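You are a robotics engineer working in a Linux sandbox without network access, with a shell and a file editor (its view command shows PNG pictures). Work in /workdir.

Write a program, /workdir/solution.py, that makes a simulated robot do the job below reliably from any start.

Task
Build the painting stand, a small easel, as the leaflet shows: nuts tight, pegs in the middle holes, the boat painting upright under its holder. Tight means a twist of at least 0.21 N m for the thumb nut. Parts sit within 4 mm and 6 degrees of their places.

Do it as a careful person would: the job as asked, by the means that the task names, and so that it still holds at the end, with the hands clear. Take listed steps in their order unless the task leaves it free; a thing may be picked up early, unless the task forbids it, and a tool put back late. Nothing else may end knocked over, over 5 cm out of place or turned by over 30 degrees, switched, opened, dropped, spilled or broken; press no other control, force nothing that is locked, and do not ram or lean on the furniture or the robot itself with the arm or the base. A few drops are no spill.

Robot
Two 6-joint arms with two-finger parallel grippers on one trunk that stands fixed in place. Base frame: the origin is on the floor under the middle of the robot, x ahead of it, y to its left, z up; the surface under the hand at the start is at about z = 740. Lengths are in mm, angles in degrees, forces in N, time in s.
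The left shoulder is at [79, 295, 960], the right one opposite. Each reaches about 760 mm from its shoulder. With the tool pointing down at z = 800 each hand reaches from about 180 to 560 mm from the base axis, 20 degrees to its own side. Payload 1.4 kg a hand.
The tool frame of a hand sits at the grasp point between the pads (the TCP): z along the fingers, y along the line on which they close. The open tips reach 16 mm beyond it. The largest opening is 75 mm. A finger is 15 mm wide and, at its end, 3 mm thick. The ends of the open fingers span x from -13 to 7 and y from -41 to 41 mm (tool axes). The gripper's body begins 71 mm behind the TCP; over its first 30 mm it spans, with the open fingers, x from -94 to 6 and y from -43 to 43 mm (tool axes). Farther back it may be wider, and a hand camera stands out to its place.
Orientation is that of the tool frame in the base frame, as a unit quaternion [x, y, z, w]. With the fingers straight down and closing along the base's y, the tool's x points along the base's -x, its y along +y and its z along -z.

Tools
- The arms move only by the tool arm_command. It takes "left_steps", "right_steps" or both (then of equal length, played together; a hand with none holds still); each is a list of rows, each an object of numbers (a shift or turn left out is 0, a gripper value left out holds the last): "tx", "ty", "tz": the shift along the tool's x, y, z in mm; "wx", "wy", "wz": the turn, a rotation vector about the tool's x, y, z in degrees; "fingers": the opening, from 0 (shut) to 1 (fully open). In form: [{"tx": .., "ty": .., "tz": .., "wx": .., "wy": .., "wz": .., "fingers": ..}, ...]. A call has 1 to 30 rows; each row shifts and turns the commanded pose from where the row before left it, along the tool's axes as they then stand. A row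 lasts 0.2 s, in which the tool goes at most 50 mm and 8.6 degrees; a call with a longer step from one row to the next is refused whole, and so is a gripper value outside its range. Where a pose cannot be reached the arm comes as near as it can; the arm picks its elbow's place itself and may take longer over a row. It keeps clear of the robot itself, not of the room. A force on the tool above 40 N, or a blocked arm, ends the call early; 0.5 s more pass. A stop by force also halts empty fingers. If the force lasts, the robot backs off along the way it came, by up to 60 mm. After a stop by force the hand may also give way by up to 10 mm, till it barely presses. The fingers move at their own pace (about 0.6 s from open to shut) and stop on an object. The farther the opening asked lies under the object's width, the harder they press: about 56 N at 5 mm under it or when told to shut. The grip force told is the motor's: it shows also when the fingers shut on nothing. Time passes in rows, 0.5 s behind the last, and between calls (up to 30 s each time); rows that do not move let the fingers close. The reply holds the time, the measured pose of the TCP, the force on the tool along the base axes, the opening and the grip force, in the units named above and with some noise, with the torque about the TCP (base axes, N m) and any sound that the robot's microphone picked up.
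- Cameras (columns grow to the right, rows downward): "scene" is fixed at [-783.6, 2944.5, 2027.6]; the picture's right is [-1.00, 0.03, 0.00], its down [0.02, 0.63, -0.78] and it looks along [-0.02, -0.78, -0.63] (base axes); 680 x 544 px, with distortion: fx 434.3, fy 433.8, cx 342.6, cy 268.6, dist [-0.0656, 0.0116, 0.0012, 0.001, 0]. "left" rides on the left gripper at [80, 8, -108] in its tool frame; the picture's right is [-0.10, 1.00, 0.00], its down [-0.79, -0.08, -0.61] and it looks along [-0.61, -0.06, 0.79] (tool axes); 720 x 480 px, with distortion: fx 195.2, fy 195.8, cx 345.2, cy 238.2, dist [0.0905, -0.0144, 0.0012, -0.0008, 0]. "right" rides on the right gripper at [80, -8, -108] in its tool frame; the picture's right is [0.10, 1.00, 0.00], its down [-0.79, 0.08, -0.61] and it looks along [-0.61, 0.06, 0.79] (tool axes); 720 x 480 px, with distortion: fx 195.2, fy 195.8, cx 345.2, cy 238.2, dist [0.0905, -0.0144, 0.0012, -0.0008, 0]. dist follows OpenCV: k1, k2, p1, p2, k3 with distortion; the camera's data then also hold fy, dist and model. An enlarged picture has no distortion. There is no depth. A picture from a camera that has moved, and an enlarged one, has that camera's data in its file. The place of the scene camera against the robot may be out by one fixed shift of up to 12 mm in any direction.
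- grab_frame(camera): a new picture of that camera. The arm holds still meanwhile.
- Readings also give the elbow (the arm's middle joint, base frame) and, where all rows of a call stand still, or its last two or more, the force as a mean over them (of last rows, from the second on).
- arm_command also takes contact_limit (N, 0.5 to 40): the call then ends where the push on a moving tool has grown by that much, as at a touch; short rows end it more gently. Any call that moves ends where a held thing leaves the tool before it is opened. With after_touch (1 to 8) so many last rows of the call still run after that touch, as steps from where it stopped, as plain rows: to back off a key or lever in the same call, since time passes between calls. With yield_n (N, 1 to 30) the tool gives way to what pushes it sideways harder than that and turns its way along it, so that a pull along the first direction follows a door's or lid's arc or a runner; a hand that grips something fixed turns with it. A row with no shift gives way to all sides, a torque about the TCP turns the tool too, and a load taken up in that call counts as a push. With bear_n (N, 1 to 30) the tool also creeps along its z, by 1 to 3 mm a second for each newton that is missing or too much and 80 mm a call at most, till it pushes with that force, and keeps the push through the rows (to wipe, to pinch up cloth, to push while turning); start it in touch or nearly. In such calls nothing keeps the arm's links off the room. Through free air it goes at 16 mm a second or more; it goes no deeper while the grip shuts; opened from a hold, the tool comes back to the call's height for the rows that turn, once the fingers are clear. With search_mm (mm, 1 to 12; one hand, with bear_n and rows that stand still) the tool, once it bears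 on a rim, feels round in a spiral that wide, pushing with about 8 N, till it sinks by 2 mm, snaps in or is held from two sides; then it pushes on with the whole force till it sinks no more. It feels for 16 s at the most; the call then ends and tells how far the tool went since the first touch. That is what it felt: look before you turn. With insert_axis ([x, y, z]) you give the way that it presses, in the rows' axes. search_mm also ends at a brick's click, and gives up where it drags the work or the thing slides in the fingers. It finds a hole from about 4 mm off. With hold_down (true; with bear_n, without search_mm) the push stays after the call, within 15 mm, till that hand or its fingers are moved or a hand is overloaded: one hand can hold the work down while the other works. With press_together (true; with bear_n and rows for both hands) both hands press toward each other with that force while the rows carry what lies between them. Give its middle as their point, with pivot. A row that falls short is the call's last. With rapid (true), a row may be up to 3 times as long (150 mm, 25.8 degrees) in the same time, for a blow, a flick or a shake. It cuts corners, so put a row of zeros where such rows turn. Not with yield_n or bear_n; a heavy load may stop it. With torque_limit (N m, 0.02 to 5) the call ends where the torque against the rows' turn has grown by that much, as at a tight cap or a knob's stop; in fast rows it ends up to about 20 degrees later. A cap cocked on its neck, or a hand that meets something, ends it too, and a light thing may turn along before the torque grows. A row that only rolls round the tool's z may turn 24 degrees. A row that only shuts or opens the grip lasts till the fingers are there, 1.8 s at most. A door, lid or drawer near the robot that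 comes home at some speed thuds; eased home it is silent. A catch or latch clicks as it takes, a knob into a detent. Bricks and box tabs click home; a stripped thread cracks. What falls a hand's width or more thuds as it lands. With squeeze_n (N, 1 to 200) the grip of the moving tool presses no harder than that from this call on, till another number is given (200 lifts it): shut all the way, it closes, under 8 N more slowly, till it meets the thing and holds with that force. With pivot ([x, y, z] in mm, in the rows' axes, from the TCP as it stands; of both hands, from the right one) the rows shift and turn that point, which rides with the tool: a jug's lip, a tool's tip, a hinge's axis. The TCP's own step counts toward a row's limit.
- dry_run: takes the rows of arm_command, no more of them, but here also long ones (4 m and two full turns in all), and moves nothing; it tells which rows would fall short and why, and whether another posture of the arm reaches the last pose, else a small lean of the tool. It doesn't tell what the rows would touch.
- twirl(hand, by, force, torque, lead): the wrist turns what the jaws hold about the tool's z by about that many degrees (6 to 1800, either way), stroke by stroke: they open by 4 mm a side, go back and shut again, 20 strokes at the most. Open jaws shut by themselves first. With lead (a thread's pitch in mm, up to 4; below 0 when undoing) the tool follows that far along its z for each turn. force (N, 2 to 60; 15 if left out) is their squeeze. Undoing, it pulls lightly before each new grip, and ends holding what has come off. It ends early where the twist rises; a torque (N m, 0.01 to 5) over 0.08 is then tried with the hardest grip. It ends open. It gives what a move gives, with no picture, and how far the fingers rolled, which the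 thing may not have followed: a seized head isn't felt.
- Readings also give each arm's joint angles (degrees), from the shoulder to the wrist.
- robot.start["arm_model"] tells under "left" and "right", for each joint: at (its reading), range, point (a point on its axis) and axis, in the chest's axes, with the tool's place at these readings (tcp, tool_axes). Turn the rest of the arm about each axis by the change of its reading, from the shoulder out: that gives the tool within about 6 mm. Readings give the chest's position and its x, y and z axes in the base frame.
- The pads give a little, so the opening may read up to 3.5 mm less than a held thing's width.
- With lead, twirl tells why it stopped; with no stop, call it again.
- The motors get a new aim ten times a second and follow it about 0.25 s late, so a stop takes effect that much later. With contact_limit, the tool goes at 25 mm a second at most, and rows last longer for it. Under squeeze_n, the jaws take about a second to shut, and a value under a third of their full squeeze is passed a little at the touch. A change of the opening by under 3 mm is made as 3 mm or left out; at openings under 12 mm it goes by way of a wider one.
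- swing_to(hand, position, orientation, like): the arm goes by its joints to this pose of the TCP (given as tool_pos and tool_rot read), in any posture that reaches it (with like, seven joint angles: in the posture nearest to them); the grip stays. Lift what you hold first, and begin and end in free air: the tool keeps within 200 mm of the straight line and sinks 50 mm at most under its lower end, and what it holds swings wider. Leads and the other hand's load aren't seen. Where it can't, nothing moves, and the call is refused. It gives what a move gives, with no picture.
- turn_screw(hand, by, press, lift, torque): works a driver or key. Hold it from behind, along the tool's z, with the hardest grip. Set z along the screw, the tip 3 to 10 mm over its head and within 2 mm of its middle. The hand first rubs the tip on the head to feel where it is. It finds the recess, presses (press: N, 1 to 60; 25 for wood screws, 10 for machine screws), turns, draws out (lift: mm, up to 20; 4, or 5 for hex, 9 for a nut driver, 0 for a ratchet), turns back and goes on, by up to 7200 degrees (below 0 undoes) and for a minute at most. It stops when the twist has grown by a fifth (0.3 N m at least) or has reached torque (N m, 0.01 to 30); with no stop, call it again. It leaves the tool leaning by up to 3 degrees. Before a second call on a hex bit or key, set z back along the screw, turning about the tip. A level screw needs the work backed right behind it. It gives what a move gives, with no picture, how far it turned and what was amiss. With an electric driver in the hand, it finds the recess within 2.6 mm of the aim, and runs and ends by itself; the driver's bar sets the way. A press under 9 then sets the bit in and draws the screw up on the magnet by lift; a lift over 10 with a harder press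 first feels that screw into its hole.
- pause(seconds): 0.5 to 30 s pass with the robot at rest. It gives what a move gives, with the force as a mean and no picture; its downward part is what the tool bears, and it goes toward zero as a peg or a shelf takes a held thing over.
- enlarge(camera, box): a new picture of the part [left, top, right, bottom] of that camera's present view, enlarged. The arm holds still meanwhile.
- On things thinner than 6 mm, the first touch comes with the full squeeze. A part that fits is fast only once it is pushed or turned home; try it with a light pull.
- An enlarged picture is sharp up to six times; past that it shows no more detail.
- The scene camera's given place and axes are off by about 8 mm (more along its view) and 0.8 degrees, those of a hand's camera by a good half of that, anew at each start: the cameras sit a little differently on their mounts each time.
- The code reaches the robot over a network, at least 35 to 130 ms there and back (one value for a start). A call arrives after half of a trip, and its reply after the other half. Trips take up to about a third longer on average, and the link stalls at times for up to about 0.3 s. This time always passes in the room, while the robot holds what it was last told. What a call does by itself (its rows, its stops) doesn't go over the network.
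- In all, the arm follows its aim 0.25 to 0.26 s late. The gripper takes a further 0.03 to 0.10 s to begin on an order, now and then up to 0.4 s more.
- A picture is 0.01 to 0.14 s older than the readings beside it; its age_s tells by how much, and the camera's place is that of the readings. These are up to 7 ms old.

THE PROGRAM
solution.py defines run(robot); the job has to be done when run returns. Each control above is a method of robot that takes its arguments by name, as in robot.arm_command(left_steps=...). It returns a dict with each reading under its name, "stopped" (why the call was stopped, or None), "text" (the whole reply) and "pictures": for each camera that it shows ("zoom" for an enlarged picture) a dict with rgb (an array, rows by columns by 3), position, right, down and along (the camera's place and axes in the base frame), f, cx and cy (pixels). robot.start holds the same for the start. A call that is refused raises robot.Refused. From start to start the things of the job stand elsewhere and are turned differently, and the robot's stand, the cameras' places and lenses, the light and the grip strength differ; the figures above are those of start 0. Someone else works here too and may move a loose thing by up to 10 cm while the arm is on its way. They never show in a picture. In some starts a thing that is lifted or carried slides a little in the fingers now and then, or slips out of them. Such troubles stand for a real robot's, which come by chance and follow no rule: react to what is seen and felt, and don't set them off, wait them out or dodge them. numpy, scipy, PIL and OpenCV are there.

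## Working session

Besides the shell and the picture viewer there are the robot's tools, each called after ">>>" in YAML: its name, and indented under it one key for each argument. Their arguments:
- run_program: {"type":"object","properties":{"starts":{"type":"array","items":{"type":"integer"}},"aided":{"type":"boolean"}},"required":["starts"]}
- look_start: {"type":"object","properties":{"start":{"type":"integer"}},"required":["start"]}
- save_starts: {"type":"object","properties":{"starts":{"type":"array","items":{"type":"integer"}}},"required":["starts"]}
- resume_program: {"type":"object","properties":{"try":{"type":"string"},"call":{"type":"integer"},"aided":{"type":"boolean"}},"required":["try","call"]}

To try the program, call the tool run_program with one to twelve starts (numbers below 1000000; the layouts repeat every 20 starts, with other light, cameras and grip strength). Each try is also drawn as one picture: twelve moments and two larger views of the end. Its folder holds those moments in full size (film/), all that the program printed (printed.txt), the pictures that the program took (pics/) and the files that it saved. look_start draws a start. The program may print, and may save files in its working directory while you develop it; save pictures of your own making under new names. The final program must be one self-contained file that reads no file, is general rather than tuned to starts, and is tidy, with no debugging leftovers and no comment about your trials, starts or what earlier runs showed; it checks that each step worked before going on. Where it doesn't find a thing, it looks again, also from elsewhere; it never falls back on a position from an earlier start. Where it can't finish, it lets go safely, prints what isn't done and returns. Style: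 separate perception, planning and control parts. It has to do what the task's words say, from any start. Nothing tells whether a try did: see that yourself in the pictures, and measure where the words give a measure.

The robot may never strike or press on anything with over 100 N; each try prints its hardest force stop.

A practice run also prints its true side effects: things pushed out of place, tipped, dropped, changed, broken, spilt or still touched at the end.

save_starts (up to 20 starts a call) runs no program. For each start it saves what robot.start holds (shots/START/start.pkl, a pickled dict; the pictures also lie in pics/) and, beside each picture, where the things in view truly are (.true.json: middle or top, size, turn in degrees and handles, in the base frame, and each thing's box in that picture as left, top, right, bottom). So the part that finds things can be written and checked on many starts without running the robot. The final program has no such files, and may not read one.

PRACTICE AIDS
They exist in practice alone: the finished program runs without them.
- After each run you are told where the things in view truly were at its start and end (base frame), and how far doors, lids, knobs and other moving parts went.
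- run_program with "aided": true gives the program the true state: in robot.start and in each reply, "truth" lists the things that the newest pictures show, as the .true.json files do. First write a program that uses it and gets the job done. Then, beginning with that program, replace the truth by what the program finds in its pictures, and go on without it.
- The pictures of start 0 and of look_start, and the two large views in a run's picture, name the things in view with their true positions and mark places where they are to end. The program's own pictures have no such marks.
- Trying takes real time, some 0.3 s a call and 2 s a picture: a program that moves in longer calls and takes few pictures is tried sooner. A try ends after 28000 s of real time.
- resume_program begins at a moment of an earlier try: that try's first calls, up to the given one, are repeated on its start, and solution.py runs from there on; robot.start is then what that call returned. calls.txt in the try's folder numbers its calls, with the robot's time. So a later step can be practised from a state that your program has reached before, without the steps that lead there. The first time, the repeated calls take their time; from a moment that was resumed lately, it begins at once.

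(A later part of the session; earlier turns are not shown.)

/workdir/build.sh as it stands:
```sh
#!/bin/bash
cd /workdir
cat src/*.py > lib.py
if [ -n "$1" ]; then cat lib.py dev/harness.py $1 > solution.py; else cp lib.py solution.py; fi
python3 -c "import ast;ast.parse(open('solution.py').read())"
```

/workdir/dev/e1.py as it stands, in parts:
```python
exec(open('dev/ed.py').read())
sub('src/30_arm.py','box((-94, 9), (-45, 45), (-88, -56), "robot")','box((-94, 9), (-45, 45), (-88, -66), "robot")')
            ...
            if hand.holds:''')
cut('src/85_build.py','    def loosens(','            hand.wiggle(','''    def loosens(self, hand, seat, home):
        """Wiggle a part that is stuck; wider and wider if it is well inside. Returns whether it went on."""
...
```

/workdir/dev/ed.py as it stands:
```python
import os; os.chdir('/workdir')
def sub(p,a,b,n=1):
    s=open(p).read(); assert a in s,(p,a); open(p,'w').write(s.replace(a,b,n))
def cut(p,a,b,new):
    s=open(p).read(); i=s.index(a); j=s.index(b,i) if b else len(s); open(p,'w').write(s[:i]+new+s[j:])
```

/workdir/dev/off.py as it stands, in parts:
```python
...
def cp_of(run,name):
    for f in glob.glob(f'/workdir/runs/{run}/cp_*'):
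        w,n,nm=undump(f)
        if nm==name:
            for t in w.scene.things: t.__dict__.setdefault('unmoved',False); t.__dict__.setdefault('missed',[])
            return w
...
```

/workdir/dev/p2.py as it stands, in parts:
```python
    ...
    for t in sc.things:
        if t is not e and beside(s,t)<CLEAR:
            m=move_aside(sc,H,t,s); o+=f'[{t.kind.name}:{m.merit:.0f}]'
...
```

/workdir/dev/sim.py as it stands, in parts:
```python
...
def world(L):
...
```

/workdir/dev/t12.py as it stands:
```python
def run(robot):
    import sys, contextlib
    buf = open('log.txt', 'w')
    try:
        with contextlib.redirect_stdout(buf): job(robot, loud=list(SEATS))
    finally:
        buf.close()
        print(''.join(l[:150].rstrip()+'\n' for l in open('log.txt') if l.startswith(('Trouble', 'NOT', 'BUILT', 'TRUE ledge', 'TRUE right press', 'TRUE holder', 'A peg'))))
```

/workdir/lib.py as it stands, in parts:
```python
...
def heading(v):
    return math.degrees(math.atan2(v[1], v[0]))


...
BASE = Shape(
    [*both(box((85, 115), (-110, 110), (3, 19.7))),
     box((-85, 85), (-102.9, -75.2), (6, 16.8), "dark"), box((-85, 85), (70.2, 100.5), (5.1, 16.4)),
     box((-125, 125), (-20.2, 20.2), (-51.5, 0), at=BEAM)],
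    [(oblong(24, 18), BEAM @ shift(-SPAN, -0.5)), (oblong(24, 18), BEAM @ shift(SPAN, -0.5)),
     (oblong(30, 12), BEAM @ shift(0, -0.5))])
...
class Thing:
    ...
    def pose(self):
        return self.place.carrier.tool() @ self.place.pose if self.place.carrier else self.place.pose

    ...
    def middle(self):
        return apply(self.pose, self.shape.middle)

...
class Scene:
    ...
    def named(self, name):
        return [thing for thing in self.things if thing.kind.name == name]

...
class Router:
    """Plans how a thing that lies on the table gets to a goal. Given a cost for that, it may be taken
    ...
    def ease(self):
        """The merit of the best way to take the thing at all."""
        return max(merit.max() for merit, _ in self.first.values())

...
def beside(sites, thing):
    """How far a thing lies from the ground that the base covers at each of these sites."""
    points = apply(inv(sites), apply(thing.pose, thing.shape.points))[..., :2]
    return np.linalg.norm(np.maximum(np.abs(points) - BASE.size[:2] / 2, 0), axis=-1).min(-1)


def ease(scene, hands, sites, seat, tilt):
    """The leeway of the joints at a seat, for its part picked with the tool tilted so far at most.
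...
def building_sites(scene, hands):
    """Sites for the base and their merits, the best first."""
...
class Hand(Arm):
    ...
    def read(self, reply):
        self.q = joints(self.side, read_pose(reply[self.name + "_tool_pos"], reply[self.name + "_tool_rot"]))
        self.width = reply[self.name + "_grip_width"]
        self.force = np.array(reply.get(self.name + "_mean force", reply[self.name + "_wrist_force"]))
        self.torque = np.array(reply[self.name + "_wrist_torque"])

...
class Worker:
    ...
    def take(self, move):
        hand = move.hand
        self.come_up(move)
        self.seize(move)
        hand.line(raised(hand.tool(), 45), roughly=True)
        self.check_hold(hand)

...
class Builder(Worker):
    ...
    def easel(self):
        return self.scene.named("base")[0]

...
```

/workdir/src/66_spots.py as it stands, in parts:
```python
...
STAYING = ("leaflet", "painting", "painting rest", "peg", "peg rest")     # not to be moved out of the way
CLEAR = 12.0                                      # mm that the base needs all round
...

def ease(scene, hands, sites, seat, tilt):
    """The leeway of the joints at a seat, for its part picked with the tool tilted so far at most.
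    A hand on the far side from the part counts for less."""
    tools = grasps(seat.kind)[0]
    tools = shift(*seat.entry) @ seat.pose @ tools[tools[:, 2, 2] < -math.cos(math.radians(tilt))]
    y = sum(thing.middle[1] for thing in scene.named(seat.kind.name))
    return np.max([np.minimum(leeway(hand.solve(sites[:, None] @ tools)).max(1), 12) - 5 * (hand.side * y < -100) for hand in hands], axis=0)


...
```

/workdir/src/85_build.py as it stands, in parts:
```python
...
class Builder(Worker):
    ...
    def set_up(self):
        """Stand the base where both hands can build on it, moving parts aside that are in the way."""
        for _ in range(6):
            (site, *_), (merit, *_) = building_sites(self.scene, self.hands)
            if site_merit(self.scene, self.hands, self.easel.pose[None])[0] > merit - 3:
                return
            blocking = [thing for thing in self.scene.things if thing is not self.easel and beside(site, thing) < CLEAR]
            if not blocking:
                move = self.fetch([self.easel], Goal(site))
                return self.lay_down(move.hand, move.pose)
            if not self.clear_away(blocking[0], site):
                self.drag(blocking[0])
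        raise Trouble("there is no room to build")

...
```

```bash
cd /workdir; grep -E "take|^\[\(|drag|Trouble|CP" runs/046_start75/log.txt | cut -c1-330 | head -24; cat src/62_grasp.py
```

```text
[('base', 357, 34), ('painting', 472, -226), ('painting rest', 471, -225), ('mast', 218, 352), ('upright', 337, 306), ('upright', 274, 366), ('rail', 426, 319), ('ledge', 525, 261), ('peg rest', 343, -228), ('peg', 329, -201), ('peg', 366, -250), ('holder', 393, -342), ('nut', 180, -59), ('nut', 308, -322)] lost []
CP survey call=30 t=53
[30] take base right m=10.5 last=True at [369.  59. 791.] z=[  1.  -2. -10.] w=40.4 skew=0
CP base call=51 t=92
CP gather call=52 t=94
[52] take upright left m=7.8 last=True at [275. 336. 760.] z=[-0.  5. -9.] w=24.0 skew=0
Trouble: the upright is not where it was
[65] take upright left m=5.9 last=True at [339. 276. 760.] z=[-0.  3. -9.] w=24.0 skew=0
CP left upright call=109 t=194
[109] take upright left m=7.5 last=True at [265. 270. 761.] z=[ -0.   2. -10.] w=24.0 skew=0
Trouble: the upright does not sit in its place
CP right upright call=219 t=400
[219] take rail left m=8.4 last=True at [426. 324. 761.] z=[ 0. -3. -9.] w=24.0 skew=0
CP rail call=316 t=552
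[316] take nut right m=5.3 last=True at [ 305. -316.  761.] z=[ 2. -5. -9.] w=28.0 skew=0
CP left nut call=564 t=975
[564] take nut left m=7.0 last=False at [180. -60. 762.] z=[ -1.   0. -10.] w=28.0 skew=0
[585] take nut left m=5.5 last=True at [392. 268. 762.] z=[ 0. -5. -9.] w=28.0 skew=0
CP right nut call=780 t=1379
[780] take mast left m=6.1 last=True at [221. 481. 758.] z=[  0.  -0. -10.] w=30.0 skew=0
CP mast call=865 t=1491
[865] take peg right m=7.4 last=True at [ 334. -273.  766.] z=[ 4.  3. -9.] w=20.0 skew=0
CP left peg call=907 t=1564
[908] take peg right m=10.9 last=True at [ 298. -224.  770.] z=[  1.   1. -10.] w=20.0 skew=0


# =============================================================================
# Planning: grasps, and the way of a part to its place
# =============================================================================

def pinches(axis, width, points, merit=0.0, depths=(3, 7, 10, 12.5), at=np.eye(4), step=10):
    """Rows (tool pose in the part's frame, width, merit): the jaws close along the axis and
    have one of the points this far beyond the TCP; the fingers may come from any side."""
    square = frame(np.roll(axis, 1), axis) @ turn(X, 90)
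    return [(at @ shift(*point) @ square @ turn(Y, angle) @ flip @ shift(-PAD[0], 0, -depth), width,
             merit - 0.35 * abs(depth - 5) - 0.03 * k)
            for k, point in enumerate(points) for angle in np.arange(0, 360, step) for flip in ROUND[::6] for depth in depths]


def along(axis, places, through=(0, 0, 0)):
    return [np.add(through, place * axis) for place in places]


def grazes(shape, tool, width):
    """Whether the fingers touch more of a part than what they close on."""
    return (shape.distance(apply(tool, FINGER_BALLS[:, :3] + width / 2 * Y)) < FINGER_BALLS[:, 3] - 0.5).any()


@functools.lru_cache(maxsize=None)
def grasps(kind):
    """All ways to hold a part: (tool poses in its frame, widths, merits)."""
    rows = {
        "base": lambda: pinches(Y, 40.4, along(X, (0, -25, 25), -16 * Z), depths=(4,), at=BEAM),
        "upright": lambda: [row for z in (110, 90, 130, 150, 172) for axis, width, merit in ((X, 24, 0), (Y, 18, -4))
                            for row in pinches(axis, width, [z * Z], merit - abs(z - 105) / 25)],
        "mast": lambda: pinches(X, 30, along(Z, (235, 260, 285, 200, 155))) + pinches(Y, 12, along(Z, (260, 155)), -4),
        "rail": lambda: pinches(Y, 24, along(X, (0, 45), 9.5 * Z), depths=(7, 10, 11.5, 13)) + pinches(Z, 14, along(X, (0, 45), 7 * Z), -4),
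        "ledge": lambda: (pinches(Y, 5, along(X, (0, -45, 45, -80, 80), (0, -19.5, 26)), depths=(11, 12.5))
                          + pinches(Y, 44, along(X, (0, -45, 45), 14 * Z), 3)),
        "painting": lambda: pinches(Y, 16, [(x, 0, z) for z in (166, 145, 120, 90) for x in (-50, 50)] + [(0, 0, 166)], depths=(5,)),
        "holder": lambda: pinches(X, 56, along(Y, (-8, -17, 2), 15 * Z), step=5) + pinches(Y, 52, [15 * Z], step=5),
        "peg": lambda: ([row for row in pinches(X, 20, along(Z, (2, 4)), depths=(7, 10, 12))    # short of the ribs of its rest
                         if apply(row[0], FINGER_ENDS)[:, 2].max() < 10.5]
                        + [row for row in pinches(X, 12.2, along(Z, (24, 32)), -2) if not grazes(PEG, shift(z=-3) @ row[0], 12.2)]),
        "nut": lambda: [row for yaw in (0, 10, 20) for z, merit, depths in ((9.5, 0, (10, 12.5)), (11.3, -2.5, (12.5,)))
                        for row in pinches(X, 28, [z * Z], merit, depths, turn(Z, yaw), step=47 / 6)],
    }[kind.name]()
    rows = [(same @ tool, width, merit) for same in kind.alike[:6] for tool, width, merit in rows]
    return tuple(np.array(column, float) for column in zip(*rows))


def spread(width):
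    """How far the jaws open to pass round a thing of this width."""
    return np.minimum(width + 15, WIDEST)


def comfort(tools, hand):
    """A merit for how far the joints stay from their limits."""
    return 1.5 * np.log(np.clip(leeway(hand.solve(tools)), 1, 22) / 5)


class Goal:
    """Poses at which a part may be let go, the shift from there to where its way in begins,
    and by how much it is turned on its way in."""

    def __init__(self, poses, entry=40 * Z, merits=0.0, twist=0):
        self.poses, self.entry, self.twist = np.reshape(poses, (-1, 4, 4)), np.asarray(entry, float), twist
        self.merits = np.broadcast_to(merits, len(self.poses))

    def merit(self, space, tools, widths):
        """For each grasp: how well it suits the best of the poses, and which that is."""
        ends = (self.poses[:, None] @ tools).reshape(-1, 4, 4)
        shares = np.linspace(0, 1, int(np.linalg.norm(self.entry) / 45) + 2)
        widths = np.tile(widths, len(self.poses))
        room = space.allows(np.array([ends, backed(ends, 20), backed(ends, 45)]), np.minimum(widths + 9, WIDEST))
        turned = [(self.poses[:, None] @ turn(Z, angle) @ tools).reshape(-1, 4, 4) for angle in range(0, self.twist + 1, 30)]
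        way = np.array(turned[1:] + [shift(*self.entry * share) @ turned[-1] for share in shares[1:]])
        alive = room > 0
        room[alive] = np.minimum(room[alive], space.allows(way[:, alive], widths[alive]))
        merit = np.where(room > 1, np.minimum(room, 8) * 0.5 + comfort(np.array([ends, *way]), space.hand).min(0), -np.inf)
        merit = merit.reshape(len(self.poses), -1) + self.merits[:, None]
        return merit.max(0), merit.argmax(0)


class Move:
    """One hand takes a thing and brings it to a pose, its goal or a stop on the way. In the thing's
    frame, pick is the tool as it comes to it, opened this far, and tool as it holds it."""

    def __init__(self, merit=-np.inf, thing=None, hand=None, pick=None, tool=None, width=0, opening=0, pose=None, last=False):
        self.merit, self.thing, self.hand, self.pose, self.last = merit, thing, hand, pose, last
        self.pick, self.tool, self.width, self.opening = pick, tool, width, opening


def best_of(moves):
    return max(moves, key=lambda move: move.merit, default=Move())


class Router:
    """Plans how a thing that lies on the table gets to a goal. Given a cost for that, it may be taken
    askew; so may the painting in its slot, which the closing jaws then turn, rest and all."""

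    def __init__(self, scene, hands, thing, more=(), skew_cost=0):
        self.thing, self.hands = thing, hands
        self.others = [*scene.bodies(but=(thing,)), *more]
        self.spaces = {hand: Space(hand, self.others, other=False) for hand in hands}
        self.tools, self.widths, self.merits = grasps(thing.kind)
        for width, way in thing.missed:
            self.merits = self.merits - 5 * ((self.widths == width) & ((thing.pose @ self.tools)[:, :3, 2] @ way > 0.95))
        self.every = np.ones(len(self.tools), bool)
        self.first = {}
        skew_cost = 1 / 40 if thing.height and thing.raised else skew_cost
        skews = np.array([0, -8, 8, -15, 15, -21, 21, -25, 25, -28, 28] if skew_cost else [0])
        for hand in hands:
            merit = np.array([self.takes(hand, thing.pose, self.every, skew) - skew_cost * skew ** 2 for skew in skews])
            self.first[hand] = merit.max(0) + self.merits, skews[merit.argmax(0)]

    def askew(self, among, skew):
        """These grasps turned about the upright through their pads, and how far the jaws must open."""
        tools = self.tools[among]
        return about(shift(*apply(tools, PAD).T), turn(Z, skew)) @ tools, spread(self.widths[among] + 2 * abs(skew))

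    def takes(self, hand, pose, among, skew=0):
        """How well each grasp among some takes the thing from this pose, or sets it down there."""
        merit = np.full(len(self.tools), -np.inf)
        among = among & ((pose @ self.tools)[:, 2, 2] < 0.2)
        if among.any():
            tools, openings = self.askew(among, skew)
            tools = pose @ tools
            space = Space(hand, self.others + [(self.thing.shape, pose)], other=False)
            room = space.allows(np.array([tools, backed(tools, 20), backed(tools, 45), raised(tools, 45)]), openings)
            alive = room > 1
            room[alive] = np.minimum(room[alive], self.spaces[hand].allows(tools[None, alive], self.widths[among][alive] - 3) - 1)
            merit[among] = np.where(room > 1, np.minimum(room, 5) - 2 + comfort(tools, hand) - tools[:, 2, 2] * 2, -np.inf)
        return merit

    def ends(self, hand, goal, among):
        merit, which = np.full(len(self.tools), -np.inf), np.zeros(len(self.tools), int)
        if among.any():
            merit[among], which[among] = goal.merit(self.spaces[hand], self.tools[among], self.widths[among])
        return merit, which

    def ease(self):
        """The merit of the best way to take the thing at all."""
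        return max(merit.max() for merit, _ in self.first.values())

    def usable(self, hand):
        return np.isfinite(self.first[hand][0])

    def move(self, hand, merit, poses, last):
        """The best move, given each grasp's merit and pose at the far end."""
        first, skews = self.first[hand]
        k = (merit + first).argmax()
        (pick,), (opening,) = self.askew([k], skews[k])
        return Move(merit[k] + first[k], self.thing, hand, pick, self.tools[k], self.widths[k], opening,
                    np.broadcast_to(poses, self.tools.shape)[k], last)

    def direct(self, goal):
        ends = {hand: self.ends(hand, goal, self.usable(hand)) for hand in self.hands}
        return best_of(self.move(hand, merit, goal.poses[which], True) for hand, (merit, which) in ends.items())

    def stop(self, pose):
        return best_of(self.move(hand, self.takes(hand, pose, self.usable(hand)), pose, False) for hand in self.hands)

    def by_way_of(self, goal, stops):
        """The best move to one of the (pose, merit) stops from which the goal can be reached."""
        best = Move()
        if np.isfinite(self.ease()):
            last = {hand: self.ends(hand, goal, self.every)[0] + self.merits for hand in self.hands}
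            for pose, worth in stops:
                onward = max((self.takes(hand, pose, np.isfinite(last[hand])) + last[hand]).max() for hand in self.hands)
                if onward + worth > best.merit:
                    move = self.stop(pose)
                    move.merit = min(move.merit, onward) + worth + 0.1 * min(max(move.merit, onward), 20) - 2
                    best = best_of((best, move))
        return best


def next_move(scene, hands, things, goal):
    """The best move toward a goal with any of these things; its merit is -inf if there is none."""
    routers = [Router(scene, hands, thing) for thing in things]
    move = best_of(router.direct(goal) for router in routers)
    if move.merit > 0:
        return move
    for spacing in (110, 45):
        hop = best_of(router.by_way_of(goal, stops_for(scene, router.thing, spacing=spacing)) for router in routers)
        if np.isfinite(max(hop.merit, move.merit)):
            break
    return hop if hop.merit > move.merit + 5 else move


def move_aside(scene, hands, thing, site):
    """The best move that takes a thing off a building site, turning it as little as can be."""
    router = Router(scene, hands, thing)
    stops = [(pose, worth - np.dot(gap(thing.pose, pose), (0.005, 0.02 * (thing.kind.name != "nut"))))
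             for pose, worth in stops_for(scene, thing, taken=[(BASE, site)])]
    moves = ((router.stop(pose), worth) for pose, worth in sorted(stops, key=lambda stop: -stop[1]))
    moves = itertools.islice(((move, worth) for move, worth in moves if np.isfinite(move.merit)), 8)
    return max(moves, key=lambda each: each[0].merit + 2 * each[1], default=(Move(), 0))[0]


def rake(router, hand, way):
    """The best move that sets the shut fingers down close behind a flat thing, to push it this way."""
    thing = router.thing
    pitch, roll, far = (a.ravel() for a in np.meshgrid(np.arange(0, 56, 5), (-90, 0, 90), np.arange(20, 38, 2)))
    tips = np.r_[thing.middle[:2], TABLE + 5.5] - np.outer(far, unit(way))
    tools = shift(*tips.T) @ tool_pose((0, 0, 0), heading(-way), pitch, roll) @ shift(z=-16)
    space = Space(hand, router.others + [(thing.shape, thing.pose)], other=False)
    room = space.allows(np.array([tools, backed(tools, 20), backed(tools, 45)]), 0)
    merit = np.where((room > 1) & (np.ptp(thing.corners[:, 2]) < 20), np.minimum(room, 5) - pitch / 10 - far / 10, -np.inf)
    tool = inv(thing.pose) @ tools[merit.argmax()]
    return Move(merit.max(), thing, hand, tool, tool)


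def drags(scene, hands, thing):
    """The best way to move a thing along the table toward where it is easier to take: (move, shift), or None.
    It is pinched askew, which may turn it or not; where not even that can be done, it is raked."""
    router, best, most = Router(scene, hands, thing, skew_cost=1 / 150), None, -np.inf
    for hand, way in itertools.product(hands, 60 * turn(Z, np.arange(0, 360, 15))[:, :3, 0]):
        move = router.move(hand, np.zeros(len(router.tools)), thing.pose, False) if np.isfinite(router.ease()) else rake(router, hand, way)
        tools = shift(*np.outer(way, (0.5, 1))) @ thing.pose @ move.pick
        clear = np.minimum(*(elbow_room(scene, thing, tools @ inv(grasp)) for grasp in (move.pick, move.tool)))
        merit = 3 * move.merit + min(clear[-1], 60) / 2 - np.linalg.norm(np.abs((thing.middle + way)[:2]) - (390, 270))
        if merit > most and clear.min() > 3:
            if router.spaces[hand].allows(np.array([*tools, backed(tools[-1], 45)])[:, None], move.opening)[0] > 1:
                best, most = (move, way), merit
    return best


def poke(scene, hands, face):
    """The best way to set the shut fingertips on the origin of a pose, to push along its z: (hand, tool), or None."""
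    way = face[:3, 2]
    yaw, pitch, roll = (a.ravel() for a in np.meshgrid(np.arange(-45, 46, 15), np.arange(30, 81, 10), np.arange(-90, 91, 30)))
    tools = tool_pose((0, 0, 0), heading(way) + yaw, pitch, roll)
    ends = apply(tools, FINGER_ENDS)
    tips = np.einsum("ij,ijk->ik", softmax(ends @ way, axis=1), ends)
    tools = shift(*(face[:3, 3] - tips).T) @ tools
    merits = []
    for hand in hands:
        room = Space(hand, scene.bodies(), other=False).allows(np.array([shift(*-way * mm) @ tools for mm in (7, 20, 40)]), 0)
        merits.append(np.where(room > 2, np.minimum(room, 6) + comfort(tools, hand) + 8 * tools[:, :3, 2] @ way, -np.inf))
    side, k = np.unravel_index(np.argmax(merits), np.shape(merits))
    return (hands[side], tools[k]) if np.isfinite(merits[side][k]) else None


def strokes(space, nut):
    """Tool poses that turn a nut at this pose as far clockwise as the arm allows in one grip."""
    angles, best = np.arange(360, -361, -7.5), []
    for tilt in (10, 16, 22, 28, 34):
        tools = nut @ turn(Z, angles) @ shift(z=6.5) @ turn(Y, -tilt) @ DOWN @ shift(-1, 0, -15)
        fine = (space.allows(tools[None], 40) > 1.5) & (leeway(space.hand.solve(tools)) > 5)
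        runs = [list(run) for good, run in itertools.groupby(range(len(angles)), fine.__getitem__) if good]
        longest = max(runs, key=len, default=[])
        spare = max(len(longest) - 21, 0)
        longest = longest[spare // 2:][:21]
        if len(longest) > len(best) + 1:
            best = tools[longest]
    return best
```

```bash
cd /workdir/dev; export OMP_NUM_THREADS=1; cat sim.py; cat > q8.py <<'E'
from sim import *
for L in range(20):
    sc,H=world(L); e=sc.named('base')[0]; S,m=building_sites(sc,H)
    print(L,'base',e.middle[:2].round(),round(heading(e.pose[:3,0])),'site',S[0][:2,3],*[f'{t.kind.name}{t.middle[:2].round()}' for t in sc.things if t.middle[0]<260 and abs(t.middle[1])<220 and t is not e])
sc,H=world(15); e=sc.named('base')[0]; S,m=building_sites(sc,H)
nut=min(sc.named('nut'),key=lambda t:t.middle[0]); print(nut.middle,Router(sc,H,nut).ease())
for s,mm in list(zip(S,m))[:12]:
    e.place.pose=s; print(s[:2,3],round(heading(s[:3,0])),round(mm,1),round(beside(s,nut),1),Router(sc,H,nut).ease())
E
python3 q8.py; cat > q9.py <<'E'
exec(open('off.py').read())
for n in('survey','base'):
    w=cp_of('046_start75',n); print(w.easel.pose[:2,3],heading(w.easel.pose[:3,0]))
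    if n=='survey': S,m=building_sites(w.scene,w.hands); print(S[0][:2,3],heading(S[0][:3,0]))
E
python3 q9.py
```

```text
from util import *
import lib
class FH(Arm):
    def __init__(s,n):
        super().__init__(SIDE[n],shift(80,8*SIDE[n],-108)@frame((-.1*SIDE[n],1,0),(-.61,-.06*SIDE[n],.79))); s.name=n; s.load=None; s.bound=(); s.width=75; s.q=joints(s.side,tool_pose((270,s.side*400,1000),s.side*15,0))
def world(L):
    H=[FH('left'),FH('right')]; H[0].other,H[1].other=H[1],H[0]
    sc=Scene(H); tr=truth(L)
    def add(k,T): sc.add(Thing(KINDS[k],T,doubt(1,1)))
    for n,k in (('easel base','base'),('easel upright','upright'),('easel mast','mast'),('cross rail','rail'),('canvas ledge','ledge'),('canvas holder','holder'),('boat painting','painting'),('thumb nut','nut'),('peg rest','peg rest'),('leaflet','leaflet')):
        for t in tr.get(n,[]):
            T=shift(*t['centre'][:2],TABLE)@turn(Z,t['yaw']+(180 if k in('upright','mast') else 0))
            add(k,T@KINDS[k].rests[0])
            if k=='painting': add('painting rest',T)
            if k=='peg rest':
                for R in RACKED: add('peg',T@R)
    return sc,H
if __name__=='__main__':
  site=shift(400,-20,TABLE)@turn(Z,-90)
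  for L in map(int,sys.argv[1:]):
    sc,H=world(L); e=sc.named('base')[0]; e.place.pose=site; o=''; t0=time.time()
    for name,seat in SEATS.items():
        best=None
        for t in sc.named(seat.kind.name):
            r=Router(sc,H,t); f=r.first(); m=r.direct(seat.goal(site),f)
            if best is None or m.merit>best[0].merit: best=m,t,max(v.max() for v in f.values())
        m,t,fm=best
        o+=f" {name.replace('left ','l').replace('right ','r')[:4]}:"+(f"{m.hand.name[0]}{m.merit:.0f}" if np.isfinite(m.merit) else 'HOP' if np.isfinite(fm) else 'NOGRASP')
        sc.things.remove(t); e.shape=e.shape.joined(t.shape,seat.pose)
    print(L,round(time.time()-t0),o,flush=True)
0 base [449.  26.] 176 site [325.  30.]
1 base [445. -19.] 176 site [325.  15.] peg rest[ 256. -215.]
2 base [462.  46.] -179 site [325.   0.]
3 base [413.  52.] -91 site [325.  60.]
4 base [406.  44.] 98 site [353.  45.] nut[218. 152.]
5 base [450.  92.] 89 site [395. 135.]
6 base [495.  38.] -82 site [325.  15.]
7 base [308. -38.] 78 site [325. -15.]
8 base [328. -30.] 17 site [325.   0.]
9 base [ 501. -118.] 93 site [353. -90.]
10 base [438. -50.] -86 site [353. -60.] mast[251. 206.]
11 base [452.  -4.] -91 site [325.   0.] nut[ 241. -191.]
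12 base [443. -21.] -84 site [325. -15.] nut[238.  32.]
13 base [ 491. -129.] 79 site [ 339. -105.]
14 base [ 380. -141.] -3 site [ 339. -120.] mast[206. 152.]
15 base [352.  33.] 88 site [325.  30.] nut[175. -61.]
16 base [521.  18.] 98 site [353.  45.] nut[214.  37.]
17 base [ 306. -144.] 169 site [ 339. -105.]
18 base [459. -42.] -91 site [353. -90.]
19 base [352.  45.] -175 site [325.  45.] nut[ 197. -152.]
[175. -61. 747.] 4.1888817436961965
[325.  30.] -97 19.7 13.8 -inf
[325.  15.] -97 18.3 15.7 -inf
[339.  30.] -97 18.1 27.7 4.1888817436961965
[325.  30.] -104 17.0 0.0 -inf
[339.  30.] -104 17.0 13.3 -inf
[339.  15.] -97 16.8 29.5 4.1888817436961965
[339.  45.] -104 16.7 16.9 -inf
[325.  45.] -97 16.7 12.0 -inf
[353.  45.] -104 16.1 30.7 4.187731376396481
[339.  45.] -97 16.1 25.9 4.187731376396481
[339.  15.] -104 16.0 16.8 -inf
[325.  60.] -104 15.9 15.4 -inf
[356.9  34.2] 88.34110024586647
[339.  45.] -97.0
[337.8  13.7] -76.27085329736973
```

```bash
cd /workdir; python3 - <<'E'
exec(open('dev/ed.py').read())
sub('src/66_spots.py','''def ease(scene, hands, sites''','''def in_the_way(scene, hands, thing, site):
    """Whether a thing lies where the base is to stand, or so near that it would then be hard to take."""
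    room = beside(site, thing)
    if CLEAR <= room < 60 and thing.kind.name not in STAYING:
        return Router(scene, hands, thing, [(BASE, site)]).ease() < 0 < Router(scene, hands, thing).ease()
    return room < CLEAR


def ease(scene, hands, sites''')
sub('src/85_build.py','''if thing is not self.easel and beside(site, thing) < CLEAR]''','''if thing is not self.easel and in_the_way(self.scene, self.hands, thing, site)]''')
sub('dev/p2.py','beside(s,t)<CLEAR','in_the_way(sc,H,t,s)')
E
./build.sh dev/t12.py; cd dev; export OMP_NUM_THREADS=1; (python3 p2.py 15 17 4 16 > /tmp/a.txt 2>&1 & python3 p2.py 19 11 14 10 > /tmp/b.txt 2>&1; wait); cat /tmp/a.txt /tmp/b.txt; python3 - <<'E'
from sim import *
sc,H=world(17); print([(t.kind.name,t.middle[:2].round().tolist(),round(heading(t.pose[:3,0]))) for t in sc.things])
E
grep -E "take mast|drag|^\[\(" ../runs/044_start57/log.txt | cut -c1-250
```

```text
15 15 [325.  30.] -97 [nut:11]l11 upr:l8 upr:l10>l9 rai:l9 nut:r4 nut:r6 mas:l7 peg:r11 peg:r9 led:l4 pai:r11@8 hol:r12>r11
17 25 [ 339. -105.] -90 r13 upr:l9 upr:l8>l7 rai:l6 nut:r5 nut:r6 mas:DRAG[58. 16.]left-3@0w0[ 22. -13. 161.][-0.6 -0.1 -0.8]l7 peg:r12>l11 peg:r11 led:l4 pai:r15>l13 hol:r7>r6
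4 12 [353.  45.] -104 l12 upr:l9 upr:l8>l9 rai:l8 nut:l6 nut:r6 mas:l7 peg:l8 peg:r8 led:l4 pai:r13 hol:r10
16 20 [353.  45.] -104 [rail:12][nut:11]l6 upr:l9 upr:l9 rai:l8>l8 nut:r3 nut:r6 mas:l7 peg:r11>r10 peg:r8 led:l4 pai:r13 hol:r12>r11
19 22 [325.  45.] -97 r13 upr:l6 upr:l8>l9 rai:l9 nut:r4 nut:r7>r6 mas:l7 peg:r11 peg:r9 led:l6>l5 pai:r13 hol:r12>r11
11 24 [325.   0.] -97 [mast:5]l13 upr:l5 upr:l10>l9 rai:l8 nut:l6 nut:r5 mas:l7 peg:r10>r10 peg:r9 led:l7>l5 pai:r13 hol:r12>r11
14 29 [ 339. -120.] -90 l13 upr:l6 upr:l8>l7 rai:l7 nut:r6 nut:r7>r6 mas:l6 peg:r12>l11 peg:r9 led:l6>l4 pai:r15>l13 hol:r7>r6
10 11 [353. -60.] -83 [mast:5]r13 upr:l8 upr:l9 rai:l7 nut:r5 nut:r6 mas:l7 peg:r11 peg:r11 led:l6>l4 pai:r8@15>l13 hol:r6
[('base', [306.0, -144.0], 169), ('upright', [263.0, 207.0], 173), ('upright', [324.0, 158.0], -178), ('mast', [186.0, 227.0], 180), ('rail', [381.0, 254.0], 85), ('ledge', [481.0, 212.0], -96), ('holder', [281.0, -539.0], -119), ('painting', [489.0, -398.0], -85), ('painting rest', [489.0, -398.0], -85), ('nut', [241.0, -315.0], -100), ('nut', [215.0, -385.0], 55), ('peg rest', [350.0, -350.0], -83), ('peg', [351.0, -319.0], -83), ('peg', [359.0, -380.0], -83), ('leaflet', [648.0, 168.0], -87)]
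[('base', 304, -140), ('leaflet', 645, 171), ('painting', 485, -395), ('painting rest', 486, -396), ('mast', 184, 230), ('upright', 321, 161), ('upright', 260, 210), ('rail', 378, 257), ('ledge', 478, 215), ('peg rest', 348, -349), ('peg', 349, -318)
[612] drag mast[183. 230. 746.]
[633] take mast left m=7.1 last=True at [238. 153. 759.] z=[  0.   0. -10.] w=30.0 skew=0
```

```bash
cd /workdir; python3 - <<'E'
import re
p='src/85_build.py'; L=open(p).read().split('\n')
L=[l+'  #D' if re.match(r"\s+print\('",l) else l for l in L]
open(p,'w').write('\n'.join(L))
open('build.sh','w').write('''#!/bin/bash
cd /workdir
cat src/*.py > lib.py
if [ -n "$1" ]; then cat lib.py dev/harness.py $1 > solution.py; else grep -v '#D$' lib.py > solution.py; fi
python3 -c "import ast;ast.parse(open('solution.py').read())"
''')
E
grep -n 'print(' src/*.py | cut -c1-110; head -30 src/10_geometry.py; ./build.sh; python3 -m pyflakes solution.py; ./build.sh dev/t12.py
```

```text
src/85_build.py:135:            print('    wiggle',radius,self.offset(hand.load,seat,home)@BEAM[:3,:3],round(h
src/85_build.py:152:            print('   ',self.offset(hand.load,seat,home)@BEAM[:3,:3],force,hand.force@self
src/85_build.py:189:                print('  pushed',round(out,1),'astray'*int(astray))  #D
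src/85_build.py:204:            print('  centre',(self.offsets(hand.load, seat, home)@BEAM[:3,:3]).ravel())  #
src/85_build.py:223:        print('   gap',round(fit.found,2),(inv(fit.pose @ stud) @ nut.pose)[:3, 3],round(s
src/85_build.py:309:        print('   twists',round(free,2),np.round(twists,2).tolist())  #D
src/85_build.py:317:        print('result', thing.kind.name, self.offset(thing,seat,home)@BEAM[:3,:3], to_step
src/85_build.py:337:            print("Trouble:", slip)
src/85_build.py:387:            return print("A peg is out of the fingertips' reach.")
src/85_build.py:398:        print('  shoved', hand.name, ((hand.tool()[:3,3]-(self.easel.pose @ tool)[:3,3])@(
src/90_job.py:16:            print("Trouble:", trouble)
src/90_job.py:28:        print("The hands could not be brought clear.")
src/90_job.py:29:    print("Not done: " + ", ".join(name for name, _ in steps) if steps else "The stand is bui
import functools
import itertools
import math

import cv2
import numpy as np
from scipy import ndimage
from scipy.linalg import block_diag
from scipy.spatial import ConvexHull
from scipy.spatial.transform import Rotation
from scipy.special import softmax

# =============================================================================
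# Geometry: poses are 4 x 4 matrices, lengths are in mm and angles in degrees
# =============================================================================

X, Y, Z = np.eye(3)


def unit(v):
    return np.asarray(v, float) / np.linalg.norm(v)


def cross_matrix(v):
    return np.array([[0, -v[2], v[1]], [v[2], 0, -v[0]], [-v[1], v[0], 0]])


def shift(x=0.0, y=0.0, z=0.0):
    """A shift; arrays give a stack of poses, here and in what follows."""
    T = np.zeros(np.broadcast(x, y, z).shape + (4, 4)) + np.eye(4)
python3.13: No module named pyflakes
```

>>> run_program:
  starts: [81,84,94,99,91,92,96,85]

```text
start 81: the program ran to its end; ended at 1741 s after 991 calls; force stops 0; side effects: none; picture: runs/047_start81/film.png
truly, at the start (base frame, mm): easel base middle [445.0, -19.0, 775.0], turned 176.0 degrees; easel upright middle [275.0, 339.0, 749.0], turned 10.0 degrees; ledge peg middle [263.0, -185.0, 758.0], turned -95.0 degrees; easel upright middle [349.0, 294.0, 749.0], turned -4.0 degrees; ledge peg middle [258.0, -246.0, 758.0], turned -95.0 degrees; easel mast middle [200.0, 354.0, 746.0], turned 4.0 degrees; cross rail middle [412.0, 327.0, 747.0], turned -90.0 degrees; canvas ledge middle [473.0, 302.0, 755.0], turned -94.0 degrees; canvas holder middle [370.0, -428.0, 751.0], turned -78.0 degrees; boat painting middle [461.0, -310.0, 836.0], turned -74.0 degrees; thumb nut middle [268.0, 69.0, 747.0], turned -123.0 degrees; thumb nut middle [282.0, -301.0, 747.0], turned -21.0 degrees; peg rest middle [256.0, -215.0, 749.0], turned -95.0 degrees; slotted rest middle [461.0, -310.0, 755.0], turned -74.0 degrees
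truly, at the end (base frame, mm): easel base middle [331.0, 29.0, 775.0], turned -98.0 degrees; easel upright middle [345.0, 128.0, 871.0], turned 82.0 degrees; ledge peg middle [311.0, 133.0, 844.0], turned -100.0 degrees; easel upright middle [316.0, -70.0, 871.0], turned 82.0 degrees; ledge peg middle [283.0, -66.0, 844.0], turned -104.0 degrees; easel mast middle [338.0, 27.0, 920.0], turned -98.0 degrees; cross rail middle [344.0, 27.0, 962.0], turned -98.0 degrees; canvas ledge middle [296.0, 33.0, 857.0], turned -99.0 degrees; canvas holder middle [345.0, 26.0, 1042.0], turned -98.0 degrees; boat painting middle [322.0, 29.0, 950.0], turned -98.0 degrees; thumb nut middle [331.0, -72.0, 976.0], turned -146.0 degrees; thumb nut middle [360.0, 125.0, 976.0], turned -1.0 degrees; peg rest middle [250.0, -215.0, 749.0], turned -94.0 degrees; slotted rest middle [465.0, -310.0, 755.0], turned -66.0 degrees; leaflet middle [675.0, 372.0, 873.0], turned -74.0 degrees
BUILT

start 84: the program ran to its end; ended at 641 s after 359 calls; force stops 0; side effects: none; picture: runs/047_start84/film.png
truly, at the start (base frame, mm): easel base middle [406.0, 44.0, 775.0], turned 98.0 degrees; easel upright middle [278.0, 350.0, 749.0], turned 1.0 degrees; ledge peg middle [298.0, -162.0, 758.0], turned -87.0 degrees; easel upright middle [323.0, 343.0, 749.0], turned 2.0 degrees; ledge peg middle [301.0, -223.0, 758.0], turned -87.0 degrees; easel mast middle [204.0, 387.0, 746.0], turned 3.0 degrees; cross rail middle [375.0, 340.0, 747.0], turned -92.0 degrees; canvas ledge middle [460.0, 343.0, 755.0], turned -93.0 degrees; canvas holder middle [256.0, -371.0, 751.0], turned 89.0 degrees; boat painting middle [498.0, -240.0, 836.0], turned -101.0 degrees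; thumb nut middle [218.0, 152.0, 747.0], turned -11.0 degrees; thumb nut middle [401.0, -287.0, 747.0], turned -65.0 degrees; peg rest middle [295.0, -192.0, 749.0], turned -87.0 degrees; slotted rest middle [498.0, -240.0, 755.0], turned -101.0 degrees; leaflet middle [690.0, 331.0, 873.0], turned -81.0 degrees
truly, at the end (base frame, mm): easel base middle [370.0, 46.0, 775.0], turned -97.0 degrees; easel upright middle [383.0, 145.0, 871.0], turned 83.0 degrees; ledge peg middle [298.0, -162.0, 758.0], turned -87.0 degrees; easel upright middle [359.0, -54.0, 871.0], turned 83.0 degrees; ledge peg middle [301.0, -223.0, 758.0], turned -87.0 degrees; easel mast middle [204.0, 387.0, 746.0], turned 3.0 degrees; cross rail middle [385.0, 44.0, 962.0], turned -97.0 degrees; canvas ledge middle [460.0, 343.0, 755.0], turned -93.0 degrees; canvas holder middle [256.0, -371.0, 751.0], turned 89.0 degrees; boat painting middle [498.0, -240.0, 836.0], turned -101.0 degrees; thumb nut middle [218.0, 152.0, 747.0], turned -11.0 degrees; thumb nut middle [399.0, 142.0, 982.0], turned -104.0 degrees; peg rest middle [295.0, -192.0, 749.0], turned -87.0 degrees; slotted rest middle [498.0, -240.0, 755.0], turned -101.0 degrees
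Trouble: the nut is out of reach
Trouble: the nut is out of reach
Trouble: the nut is out of reach
Trouble: the nut is out of reach
Trouble: the nut is out of reach
Trouble: the nut is out of reach
Trouble: the nut is out of reach
NOT DONE left nut

start 94: the program ran to its end; ended at 619 s after 348 calls; force stops 0; side effects: none; picture: runs/047_start94/film.png
truly, at the start (base frame, mm): easel base middle [380.0, -141.0, 775.0], turned -3.0 degrees; easel upright middle [291.0, 152.0, 749.0], turned -2.0 degrees; ledge peg middle [329.0, -347.0, 758.0], turned -124.0 degrees; easel upright middle [338.0, 170.0, 749.0], turned -2.0 degrees; ledge peg middle [296.0, -397.0, 758.0], turned -124.0 degrees; easel mast middle [206.0, 152.0, 746.0], turned -9.0 degrees; cross rail middle [400.0, 177.0, 747.0], turned -93.0 degrees; canvas ledge middle [471.0, 158.0, 755.0], turned 85.0 degrees; canvas holder middle [201.0, -434.0, 751.0], turned -166.0 degrees; boat painting middle [494.0, -432.0, 836.0], turned -98.0 degrees; thumb nut middle [195.0, -281.0, 747.0], turned -96.0 degrees; thumb nut middle [191.0, -559.0, 747.0], turned 70.0 degrees; peg rest middle [309.0, -369.0, 749.0], turned -124.0 degrees; slotted rest middle [494.0, -432.0, 755.0], turned -98.0 degrees
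truly, at the end (base frame, mm): easel base middle [332.0, -110.0, 775.0], turned -89.0 degrees; easel upright middle [329.0, -10.0, 871.0], turned 92.0 degrees; ledge peg middle [329.0, -347.0, 758.0], turned -124.0 degrees; easel upright middle [405.0, 374.0, 749.0], turned 120.0 degrees; ledge peg middle [296.0, -397.0, 758.0], turned -124.0 degrees; easel mast middle [206.0, 152.0, 746.0], turned -9.0 degrees; cross rail middle [400.0, 177.0, 747.0], turned -93.0 degrees; canvas ledge middle [471.0, 158.0, 755.0], turned 85.0 degrees; canvas holder middle [201.0, -434.0, 751.0], turned -166.0 degrees; boat painting middle [494.0, -432.0, 836.0], turned -98.0 degrees; thumb nut middle [195.0, -281.0, 747.0], turned -96.0 degrees; thumb nut middle [191.0, -559.0, 747.0], turned 70.0 degrees; peg rest middle [309.0, -369.0, 749.0], turned -124.0 degrees; slotted rest middle [494.0, -432.0, 755.0], turned -98.0 degrees
Trouble: the base is not where it was
Trouble: the upright and its place cannot be seen together
Trouble: the upright and its place cannot be seen together
Trouble: the upright and its place cannot be seen together
Trouble: the upright and its place cannot be seen together
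Trouble: the upright and its place cannot be seen together
Trouble: the upright and its place cannot be seen together
Trouble: the upright and its place cannot be seen together
NOT DONE right upright

start 99: the program ran to its end; ended at 965 s after 578 calls; force stops 0; side effects: none; picture: runs/047_start99/film.png
truly, at the start (base frame, mm): easel base middle [352.0, 45.0, 775.0], turned -175.0 degrees; easel upright middle [285.0, 331.0, 749.0], turned -3.0 degrees; ledge peg middle [406.0, -136.0, 758.0], turned -98.0 degrees; easel upright middle [339.0, 318.0, 749.0], turned 1.0 degrees; ledge peg middle [397.0, -197.0, 758.0], turned -98.0 degrees; easel mast middle [206.0, 361.0, 746.0], turned 5.0 degrees; cross rail middle [393.0, 340.0, 747.0], turned -86.0 degrees; canvas ledge middle [468.0, 358.0, 755.0], turned 85.0 degrees; canvas holder middle [321.0, -346.0, 751.0], turned 35.0 degrees; boat painting middle [514.0, -240.0, 836.0], turned -128.0 degrees; thumb nut middle [197.0, -152.0, 747.0], turned -93.0 degrees; thumb nut middle [427.0, -404.0, 747.0], turned -77.0 degrees; leaflet middle [644.0, 290.0, 873.0], turned -82.0 degrees; peg rest middle [397.0, -166.0, 749.0], turned -98.0 degrees; slotted rest middle [514.0, -240.0, 755.0], turned -128.0 degrees
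truly, at the end (base frame, mm): easel base middle [320.0, 66.0, 775.0], turned -100.0 degrees; easel upright middle [338.0, 164.0, 871.0], turned 80.0 degrees; ledge peg middle [406.0, -136.0, 758.0], turned -98.0 degrees; easel upright middle [303.0, -33.0, 871.0], turned 80.0 degrees; ledge peg middle [397.0, -197.0, 758.0], turned -98.0 degrees; easel mast middle [206.0, 361.0, 746.0], turned 5.0 degrees; cross rail middle [334.0, 63.0, 962.0], turned -100.0 degrees; canvas ledge middle [468.0, 358.0, 755.0], turned 85.0 degrees; canvas holder middle [321.0, -346.0, 751.0], turned 35.0 degrees; boat painting middle [514.0, -240.0, 836.0], turned -128.0 degrees; thumb nut middle [197.0, -152.0, 747.0], turned -93.0 degrees; thumb nut middle [354.0, 161.0, 982.0], turned -180.0 degrees; peg rest middle [397.0, -166.0, 749.0], turned -98.0 degrees; slotted rest middle [514.0, -240.0, 755.0], turned -128.0 degrees; leaflet middle [644.0, 290.0, 873.0], turned -82.0 degrees
Trouble: the nut is not between the fingers
Trouble: the nut has not stayed on its stud
Trouble: the nut is out of reach
Trouble: the nut is out of reach
Trouble: the nut is out of reach
Trouble: the nut is out of reach
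Trouble: the nut is out of reach
NOT DONE left nut

start 91: the program ran to its end; ended at 2112 s after 1271 calls; force stops 0; side effects: none; picture: runs/047_start91/film.png
truly, at the start (base frame, mm): easel base middle [452.0, -4.0, 775.0], turned -91.0 degrees; easel upright middle [344.0, 273.0, 749.0], turned -2.0 degrees; ledge peg middle [322.0, -222.0, 758.0], turned -80.0 degrees; easel upright middle [390.0, 274.0, 749.0], turned 0.0 degrees; ledge peg middle [333.0, -282.0, 758.0], turned -80.0 degrees; easel mast middle [264.0, 282.0, 746.0], turned -9.0 degrees; cross rail middle [449.0, 291.0, 747.0], turned 88.0 degrees; canvas ledge middle [568.0, 295.0, 755.0], turned 94.0 degrees; canvas holder middle [400.0, -424.0, 751.0], turned 55.0 degrees; boat painting middle [540.0, -248.0, 836.0], turned -107.0 degrees; thumb nut middle [241.0, -191.0, 747.0], turned 60.0 degrees; thumb nut middle [449.0, -306.0, 747.0], turned 75.0 degrees; peg rest middle [323.0, -253.0, 749.0], turned -80.0 degrees; slotted rest middle [540.0, -248.0, 755.0], turned -107.0 degrees; leaflet middle [736.0, 221.0, 873.0], turned -84.0 degrees
truly, at the end (base frame, mm): easel base middle [353.0, -9.0, 775.0], turned -76.0 degrees; easel upright middle [329.0, 88.0, 871.0], turned 104.0 degrees; ledge peg middle [344.0, -115.0, 844.0], turned -77.0 degrees; easel upright middle [377.0, -106.0, 871.0], turned 104.0 degrees; ledge peg middle [296.0, 80.0, 844.0], turned -78.0 degrees; easel mast middle [360.0, -7.0, 920.0], turned -76.0 degrees; cross rail middle [366.0, -5.0, 962.0], turned 104.0 degrees; canvas ledge middle [319.0, -18.0, 857.0], turned -76.0 degrees; canvas holder middle [367.0, -4.0, 1042.0], turned -76.0 degrees; boat painting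 middle [345.0, -11.0, 950.0], turned -76.0 degrees; thumb nut middle [391.0, -102.0, 976.0], turned -3.0 degrees; thumb nut middle [343.0, 92.0, 976.0], turned -3.0 degrees; peg rest middle [324.0, -251.0, 749.0], turned -78.0 degrees; slotted rest middle [540.0, -248.0, 755.0], turned -107.0 degrees
Trouble: the nut has slipped out of the fingers
Trouble: the ledge has slipped out of the fingers
BUILT

start 92: the program ran to its end; ended at 2497 s after 1218 calls; force stops 0; side effects: none; picture: runs/047_start92/film.png
truly, at the start (base frame, mm): easel base middle [443.0, -21.0, 775.0], turned -84.0 degrees; easel upright middle [317.0, 293.0, 749.0], turned -3.0 degrees; ledge peg middle [325.0, -260.0, 758.0], turned -89.0 degrees; easel upright middle [408.0, 249.0, 749.0], turned 1.0 degrees; ledge peg middle [326.0, -321.0, 758.0], turned -89.0 degrees; easel mast middle [256.0, 320.0, 746.0], turned 2.0 degrees; cross rail middle [450.0, 275.0, 747.0], turned -90.0 degrees; canvas ledge middle [539.0, 264.0, 755.0], turned -77.0 degrees; canvas holder middle [394.0, -431.0, 751.0], turned -124.0 degrees; boat painting middle [510.0, -314.0, 836.0], turned -100.0 degrees; thumb nut middle [238.0, 32.0, 747.0], turned -66.0 degrees; thumb nut middle [274.0, -196.0, 747.0], turned 39.0 degrees; peg rest middle [321.0, -291.0, 749.0], turned -89.0 degrees; slotted rest middle [510.0, -314.0, 755.0], turned -100.0 degrees
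truly, at the end (base frame, mm): easel base middle [401.0, -26.0, 775.0], turned -76.0 degrees; easel upright middle [425.0, -122.0, 871.0], turned 104.0 degrees; ledge peg middle [343.0, 63.0, 844.0], turned -78.0 degrees; easel upright middle [376.0, 71.0, 871.0], turned 104.0 degrees; ledge peg middle [392.0, -130.0, 844.0], turned -80.0 degrees; easel mast middle [409.0, -24.0, 920.0], turned 104.0 degrees; cross rail middle [414.0, -22.0, 962.0], turned -76.0 degrees; canvas ledge middle [367.0, -34.0, 857.0], turned -76.0 degrees; canvas holder middle [394.0, -431.0, 751.0], turned -124.0 degrees; boat painting middle [383.0, 231.0, 748.0], turned -85.0 degrees; thumb nut middle [391.0, 75.0, 976.0], turned -35.0 degrees; thumb nut middle [440.0, -118.0, 976.0], turned -52.0 degrees; peg rest middle [321.0, -289.0, 749.0], turned -88.0 degrees; slotted rest middle [509.0, -314.0, 755.0], turned -101.0 degrees
Trouble: the ledge does not sit in its place
Trouble: the ledge does not sit in its place
Trouble: the painting is not where it was
Trouble: the painting is not to be found
Trouble: the painting is not to be found
Trouble: the painting is not to be found
Trouble: the painting is not to be found
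Trouble: the painting is not to be found
Trouble: the painting is not to be found
NOT DONE painting

start 96: the program ran to its end; ended at 678 s after 397 calls; force stops 0; side effects: none; picture: runs/047_start96/film.png
truly, at the start (base frame, mm): easel base middle [521.0, 18.0, 775.0], turned 98.0 degrees; easel upright middle [293.0, 393.0, 749.0], turned -3.0 degrees; ledge peg middle [322.0, -169.0, 758.0], turned -76.0 degrees; easel upright middle [352.0, 384.0, 749.0], turned 0.0 degrees; ledge peg middle [337.0, -228.0, 758.0], turned -76.0 degrees; easel mast middle [202.0, 425.0, 746.0], turned 8.0 degrees; cross rail middle [333.0, 27.0, 747.0], turned -100.0 degrees; canvas ledge middle [435.0, 386.0, 755.0], turned -76.0 degrees; canvas holder middle [205.0, -350.0, 751.0], turned -82.0 degrees; boat painting middle [485.0, -233.0, 836.0], turned -106.0 degrees; thumb nut middle [214.0, 37.0, 747.0], turned -164.0 degrees; thumb nut middle [288.0, -391.0, 747.0], turned 102.0 degrees; peg rest middle [325.0, -200.0, 749.0], turned -76.0 degrees; slotted rest middle [485.0, -233.0, 755.0], turned -106.0 degrees
truly, at the end (base frame, mm): easel base middle [368.0, 48.0, 775.0], turned -103.0 degrees; easel upright middle [347.0, -50.0, 871.0], turned 77.0 degrees; ledge peg middle [322.0, -169.0, 758.0], turned -76.0 degrees; easel upright middle [390.0, 145.0, 871.0], turned 77.0 degrees; ledge peg middle [337.0, -228.0, 758.0], turned -76.0 degrees; easel mast middle [202.0, 425.0, 746.0], turned 8.0 degrees; cross rail middle [382.0, 44.0, 962.0], turned -103.0 degrees; canvas ledge middle [435.0, 386.0, 755.0], turned -76.0 degrees; canvas holder middle [205.0, -350.0, 751.0], turned -82.0 degrees; boat painting middle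 [485.0, -233.0, 836.0], turned -106.0 degrees; thumb nut middle [214.0, 37.0, 747.0], turned -164.0 degrees; thumb nut middle [406.0, 141.0, 981.0], turned 29.0 degrees; peg rest middle [325.0, -200.0, 749.0], turned -76.0 degrees; slotted rest middle [485.0, -233.0, 755.0], turned -106.0 degrees; figure thigh middle [350.0, -780.0, 777.0], turned -90.0 degrees
Trouble: the nut has not stayed on its stud
Trouble: the nut is out of reach
Trouble: the nut is out of reach
Trouble: the nut is out of reach
Trouble: the nut is out of reach
Trouble: the nut is out of reach
Trouble: the nut is out of reach
NOT DONE left nut

start 85: the program ran to its end; ended at 3016 s after 1222 calls; force stops 0; side effects: none; picture: runs/047_start85/film.png
truly, at the start (base frame, mm): easel base middle [450.0, 92.0, 775.0], turned 89.0 degrees; easel upright middle [340.0, 406.0, 749.0], turned -4.0 degrees; ledge peg middle [414.0, -82.0, 758.0], turned -109.0 degrees; easel upright middle [408.0, 398.0, 749.0], turned 1.0 degrees; ledge peg middle [394.0, -140.0, 758.0], turned -109.0 degrees; easel mast middle [255.0, 369.0, 746.0], turned -8.0 degrees; cross rail middle [449.0, 398.0, 747.0], turned -90.0 degrees; canvas ledge middle [506.0, 411.0, 755.0], turned -88.0 degrees; canvas holder middle [463.0, -238.0, 751.0], turned 114.0 degrees; boat painting middle [639.0, -92.0, 836.0], turned -88.0 degrees; thumb nut middle [668.0, 8.0, 747.0], turned -147.0 degrees; thumb nut middle [256.0, -282.0, 747.0], turned 136.0 degrees; peg rest middle [400.0, -109.0, 749.0], turned -109.0 degrees
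truly, at the end (base frame, mm): easel base middle [378.0, 145.0, 775.0], turned -91.0 degrees; easel upright middle [379.0, 245.0, 871.0], turned 89.0 degrees; ledge peg middle [345.0, 246.0, 844.0], turned -85.0 degrees; easel upright middle [376.0, 46.0, 871.0], turned 89.0 degrees; ledge peg middle [342.0, 46.0, 844.0], turned -93.0 degrees; easel mast middle [385.0, 145.0, 920.0], turned -91.0 degrees; cross rail middle [391.0, 145.0, 962.0], turned -91.0 degrees; canvas ledge middle [223.0, 157.0, 750.0], turned -98.0 degrees; canvas holder middle [463.0, -238.0, 751.0], turned 114.0 degrees; boat painting middle [362.0, -338.0, 830.0], turned -90.0 degrees; thumb nut middle [393.0, 245.0, 976.0], turned -180.0 degrees; peg rest middle [401.0, -108.0, 749.0], turned -108.0 degrees
Trouble: the ledge has slipped out of the fingers
Trouble: the ledge has slipped out of the fingers
Trouble: the grip on the ledge is amiss
Trouble: the grip on the ledge is amiss
Trouble: the ledge does not show on the easel
Trouble: the ledge does not show on the easel
Trouble: the ledge does not show on the easel
NOT DONE ledge
```

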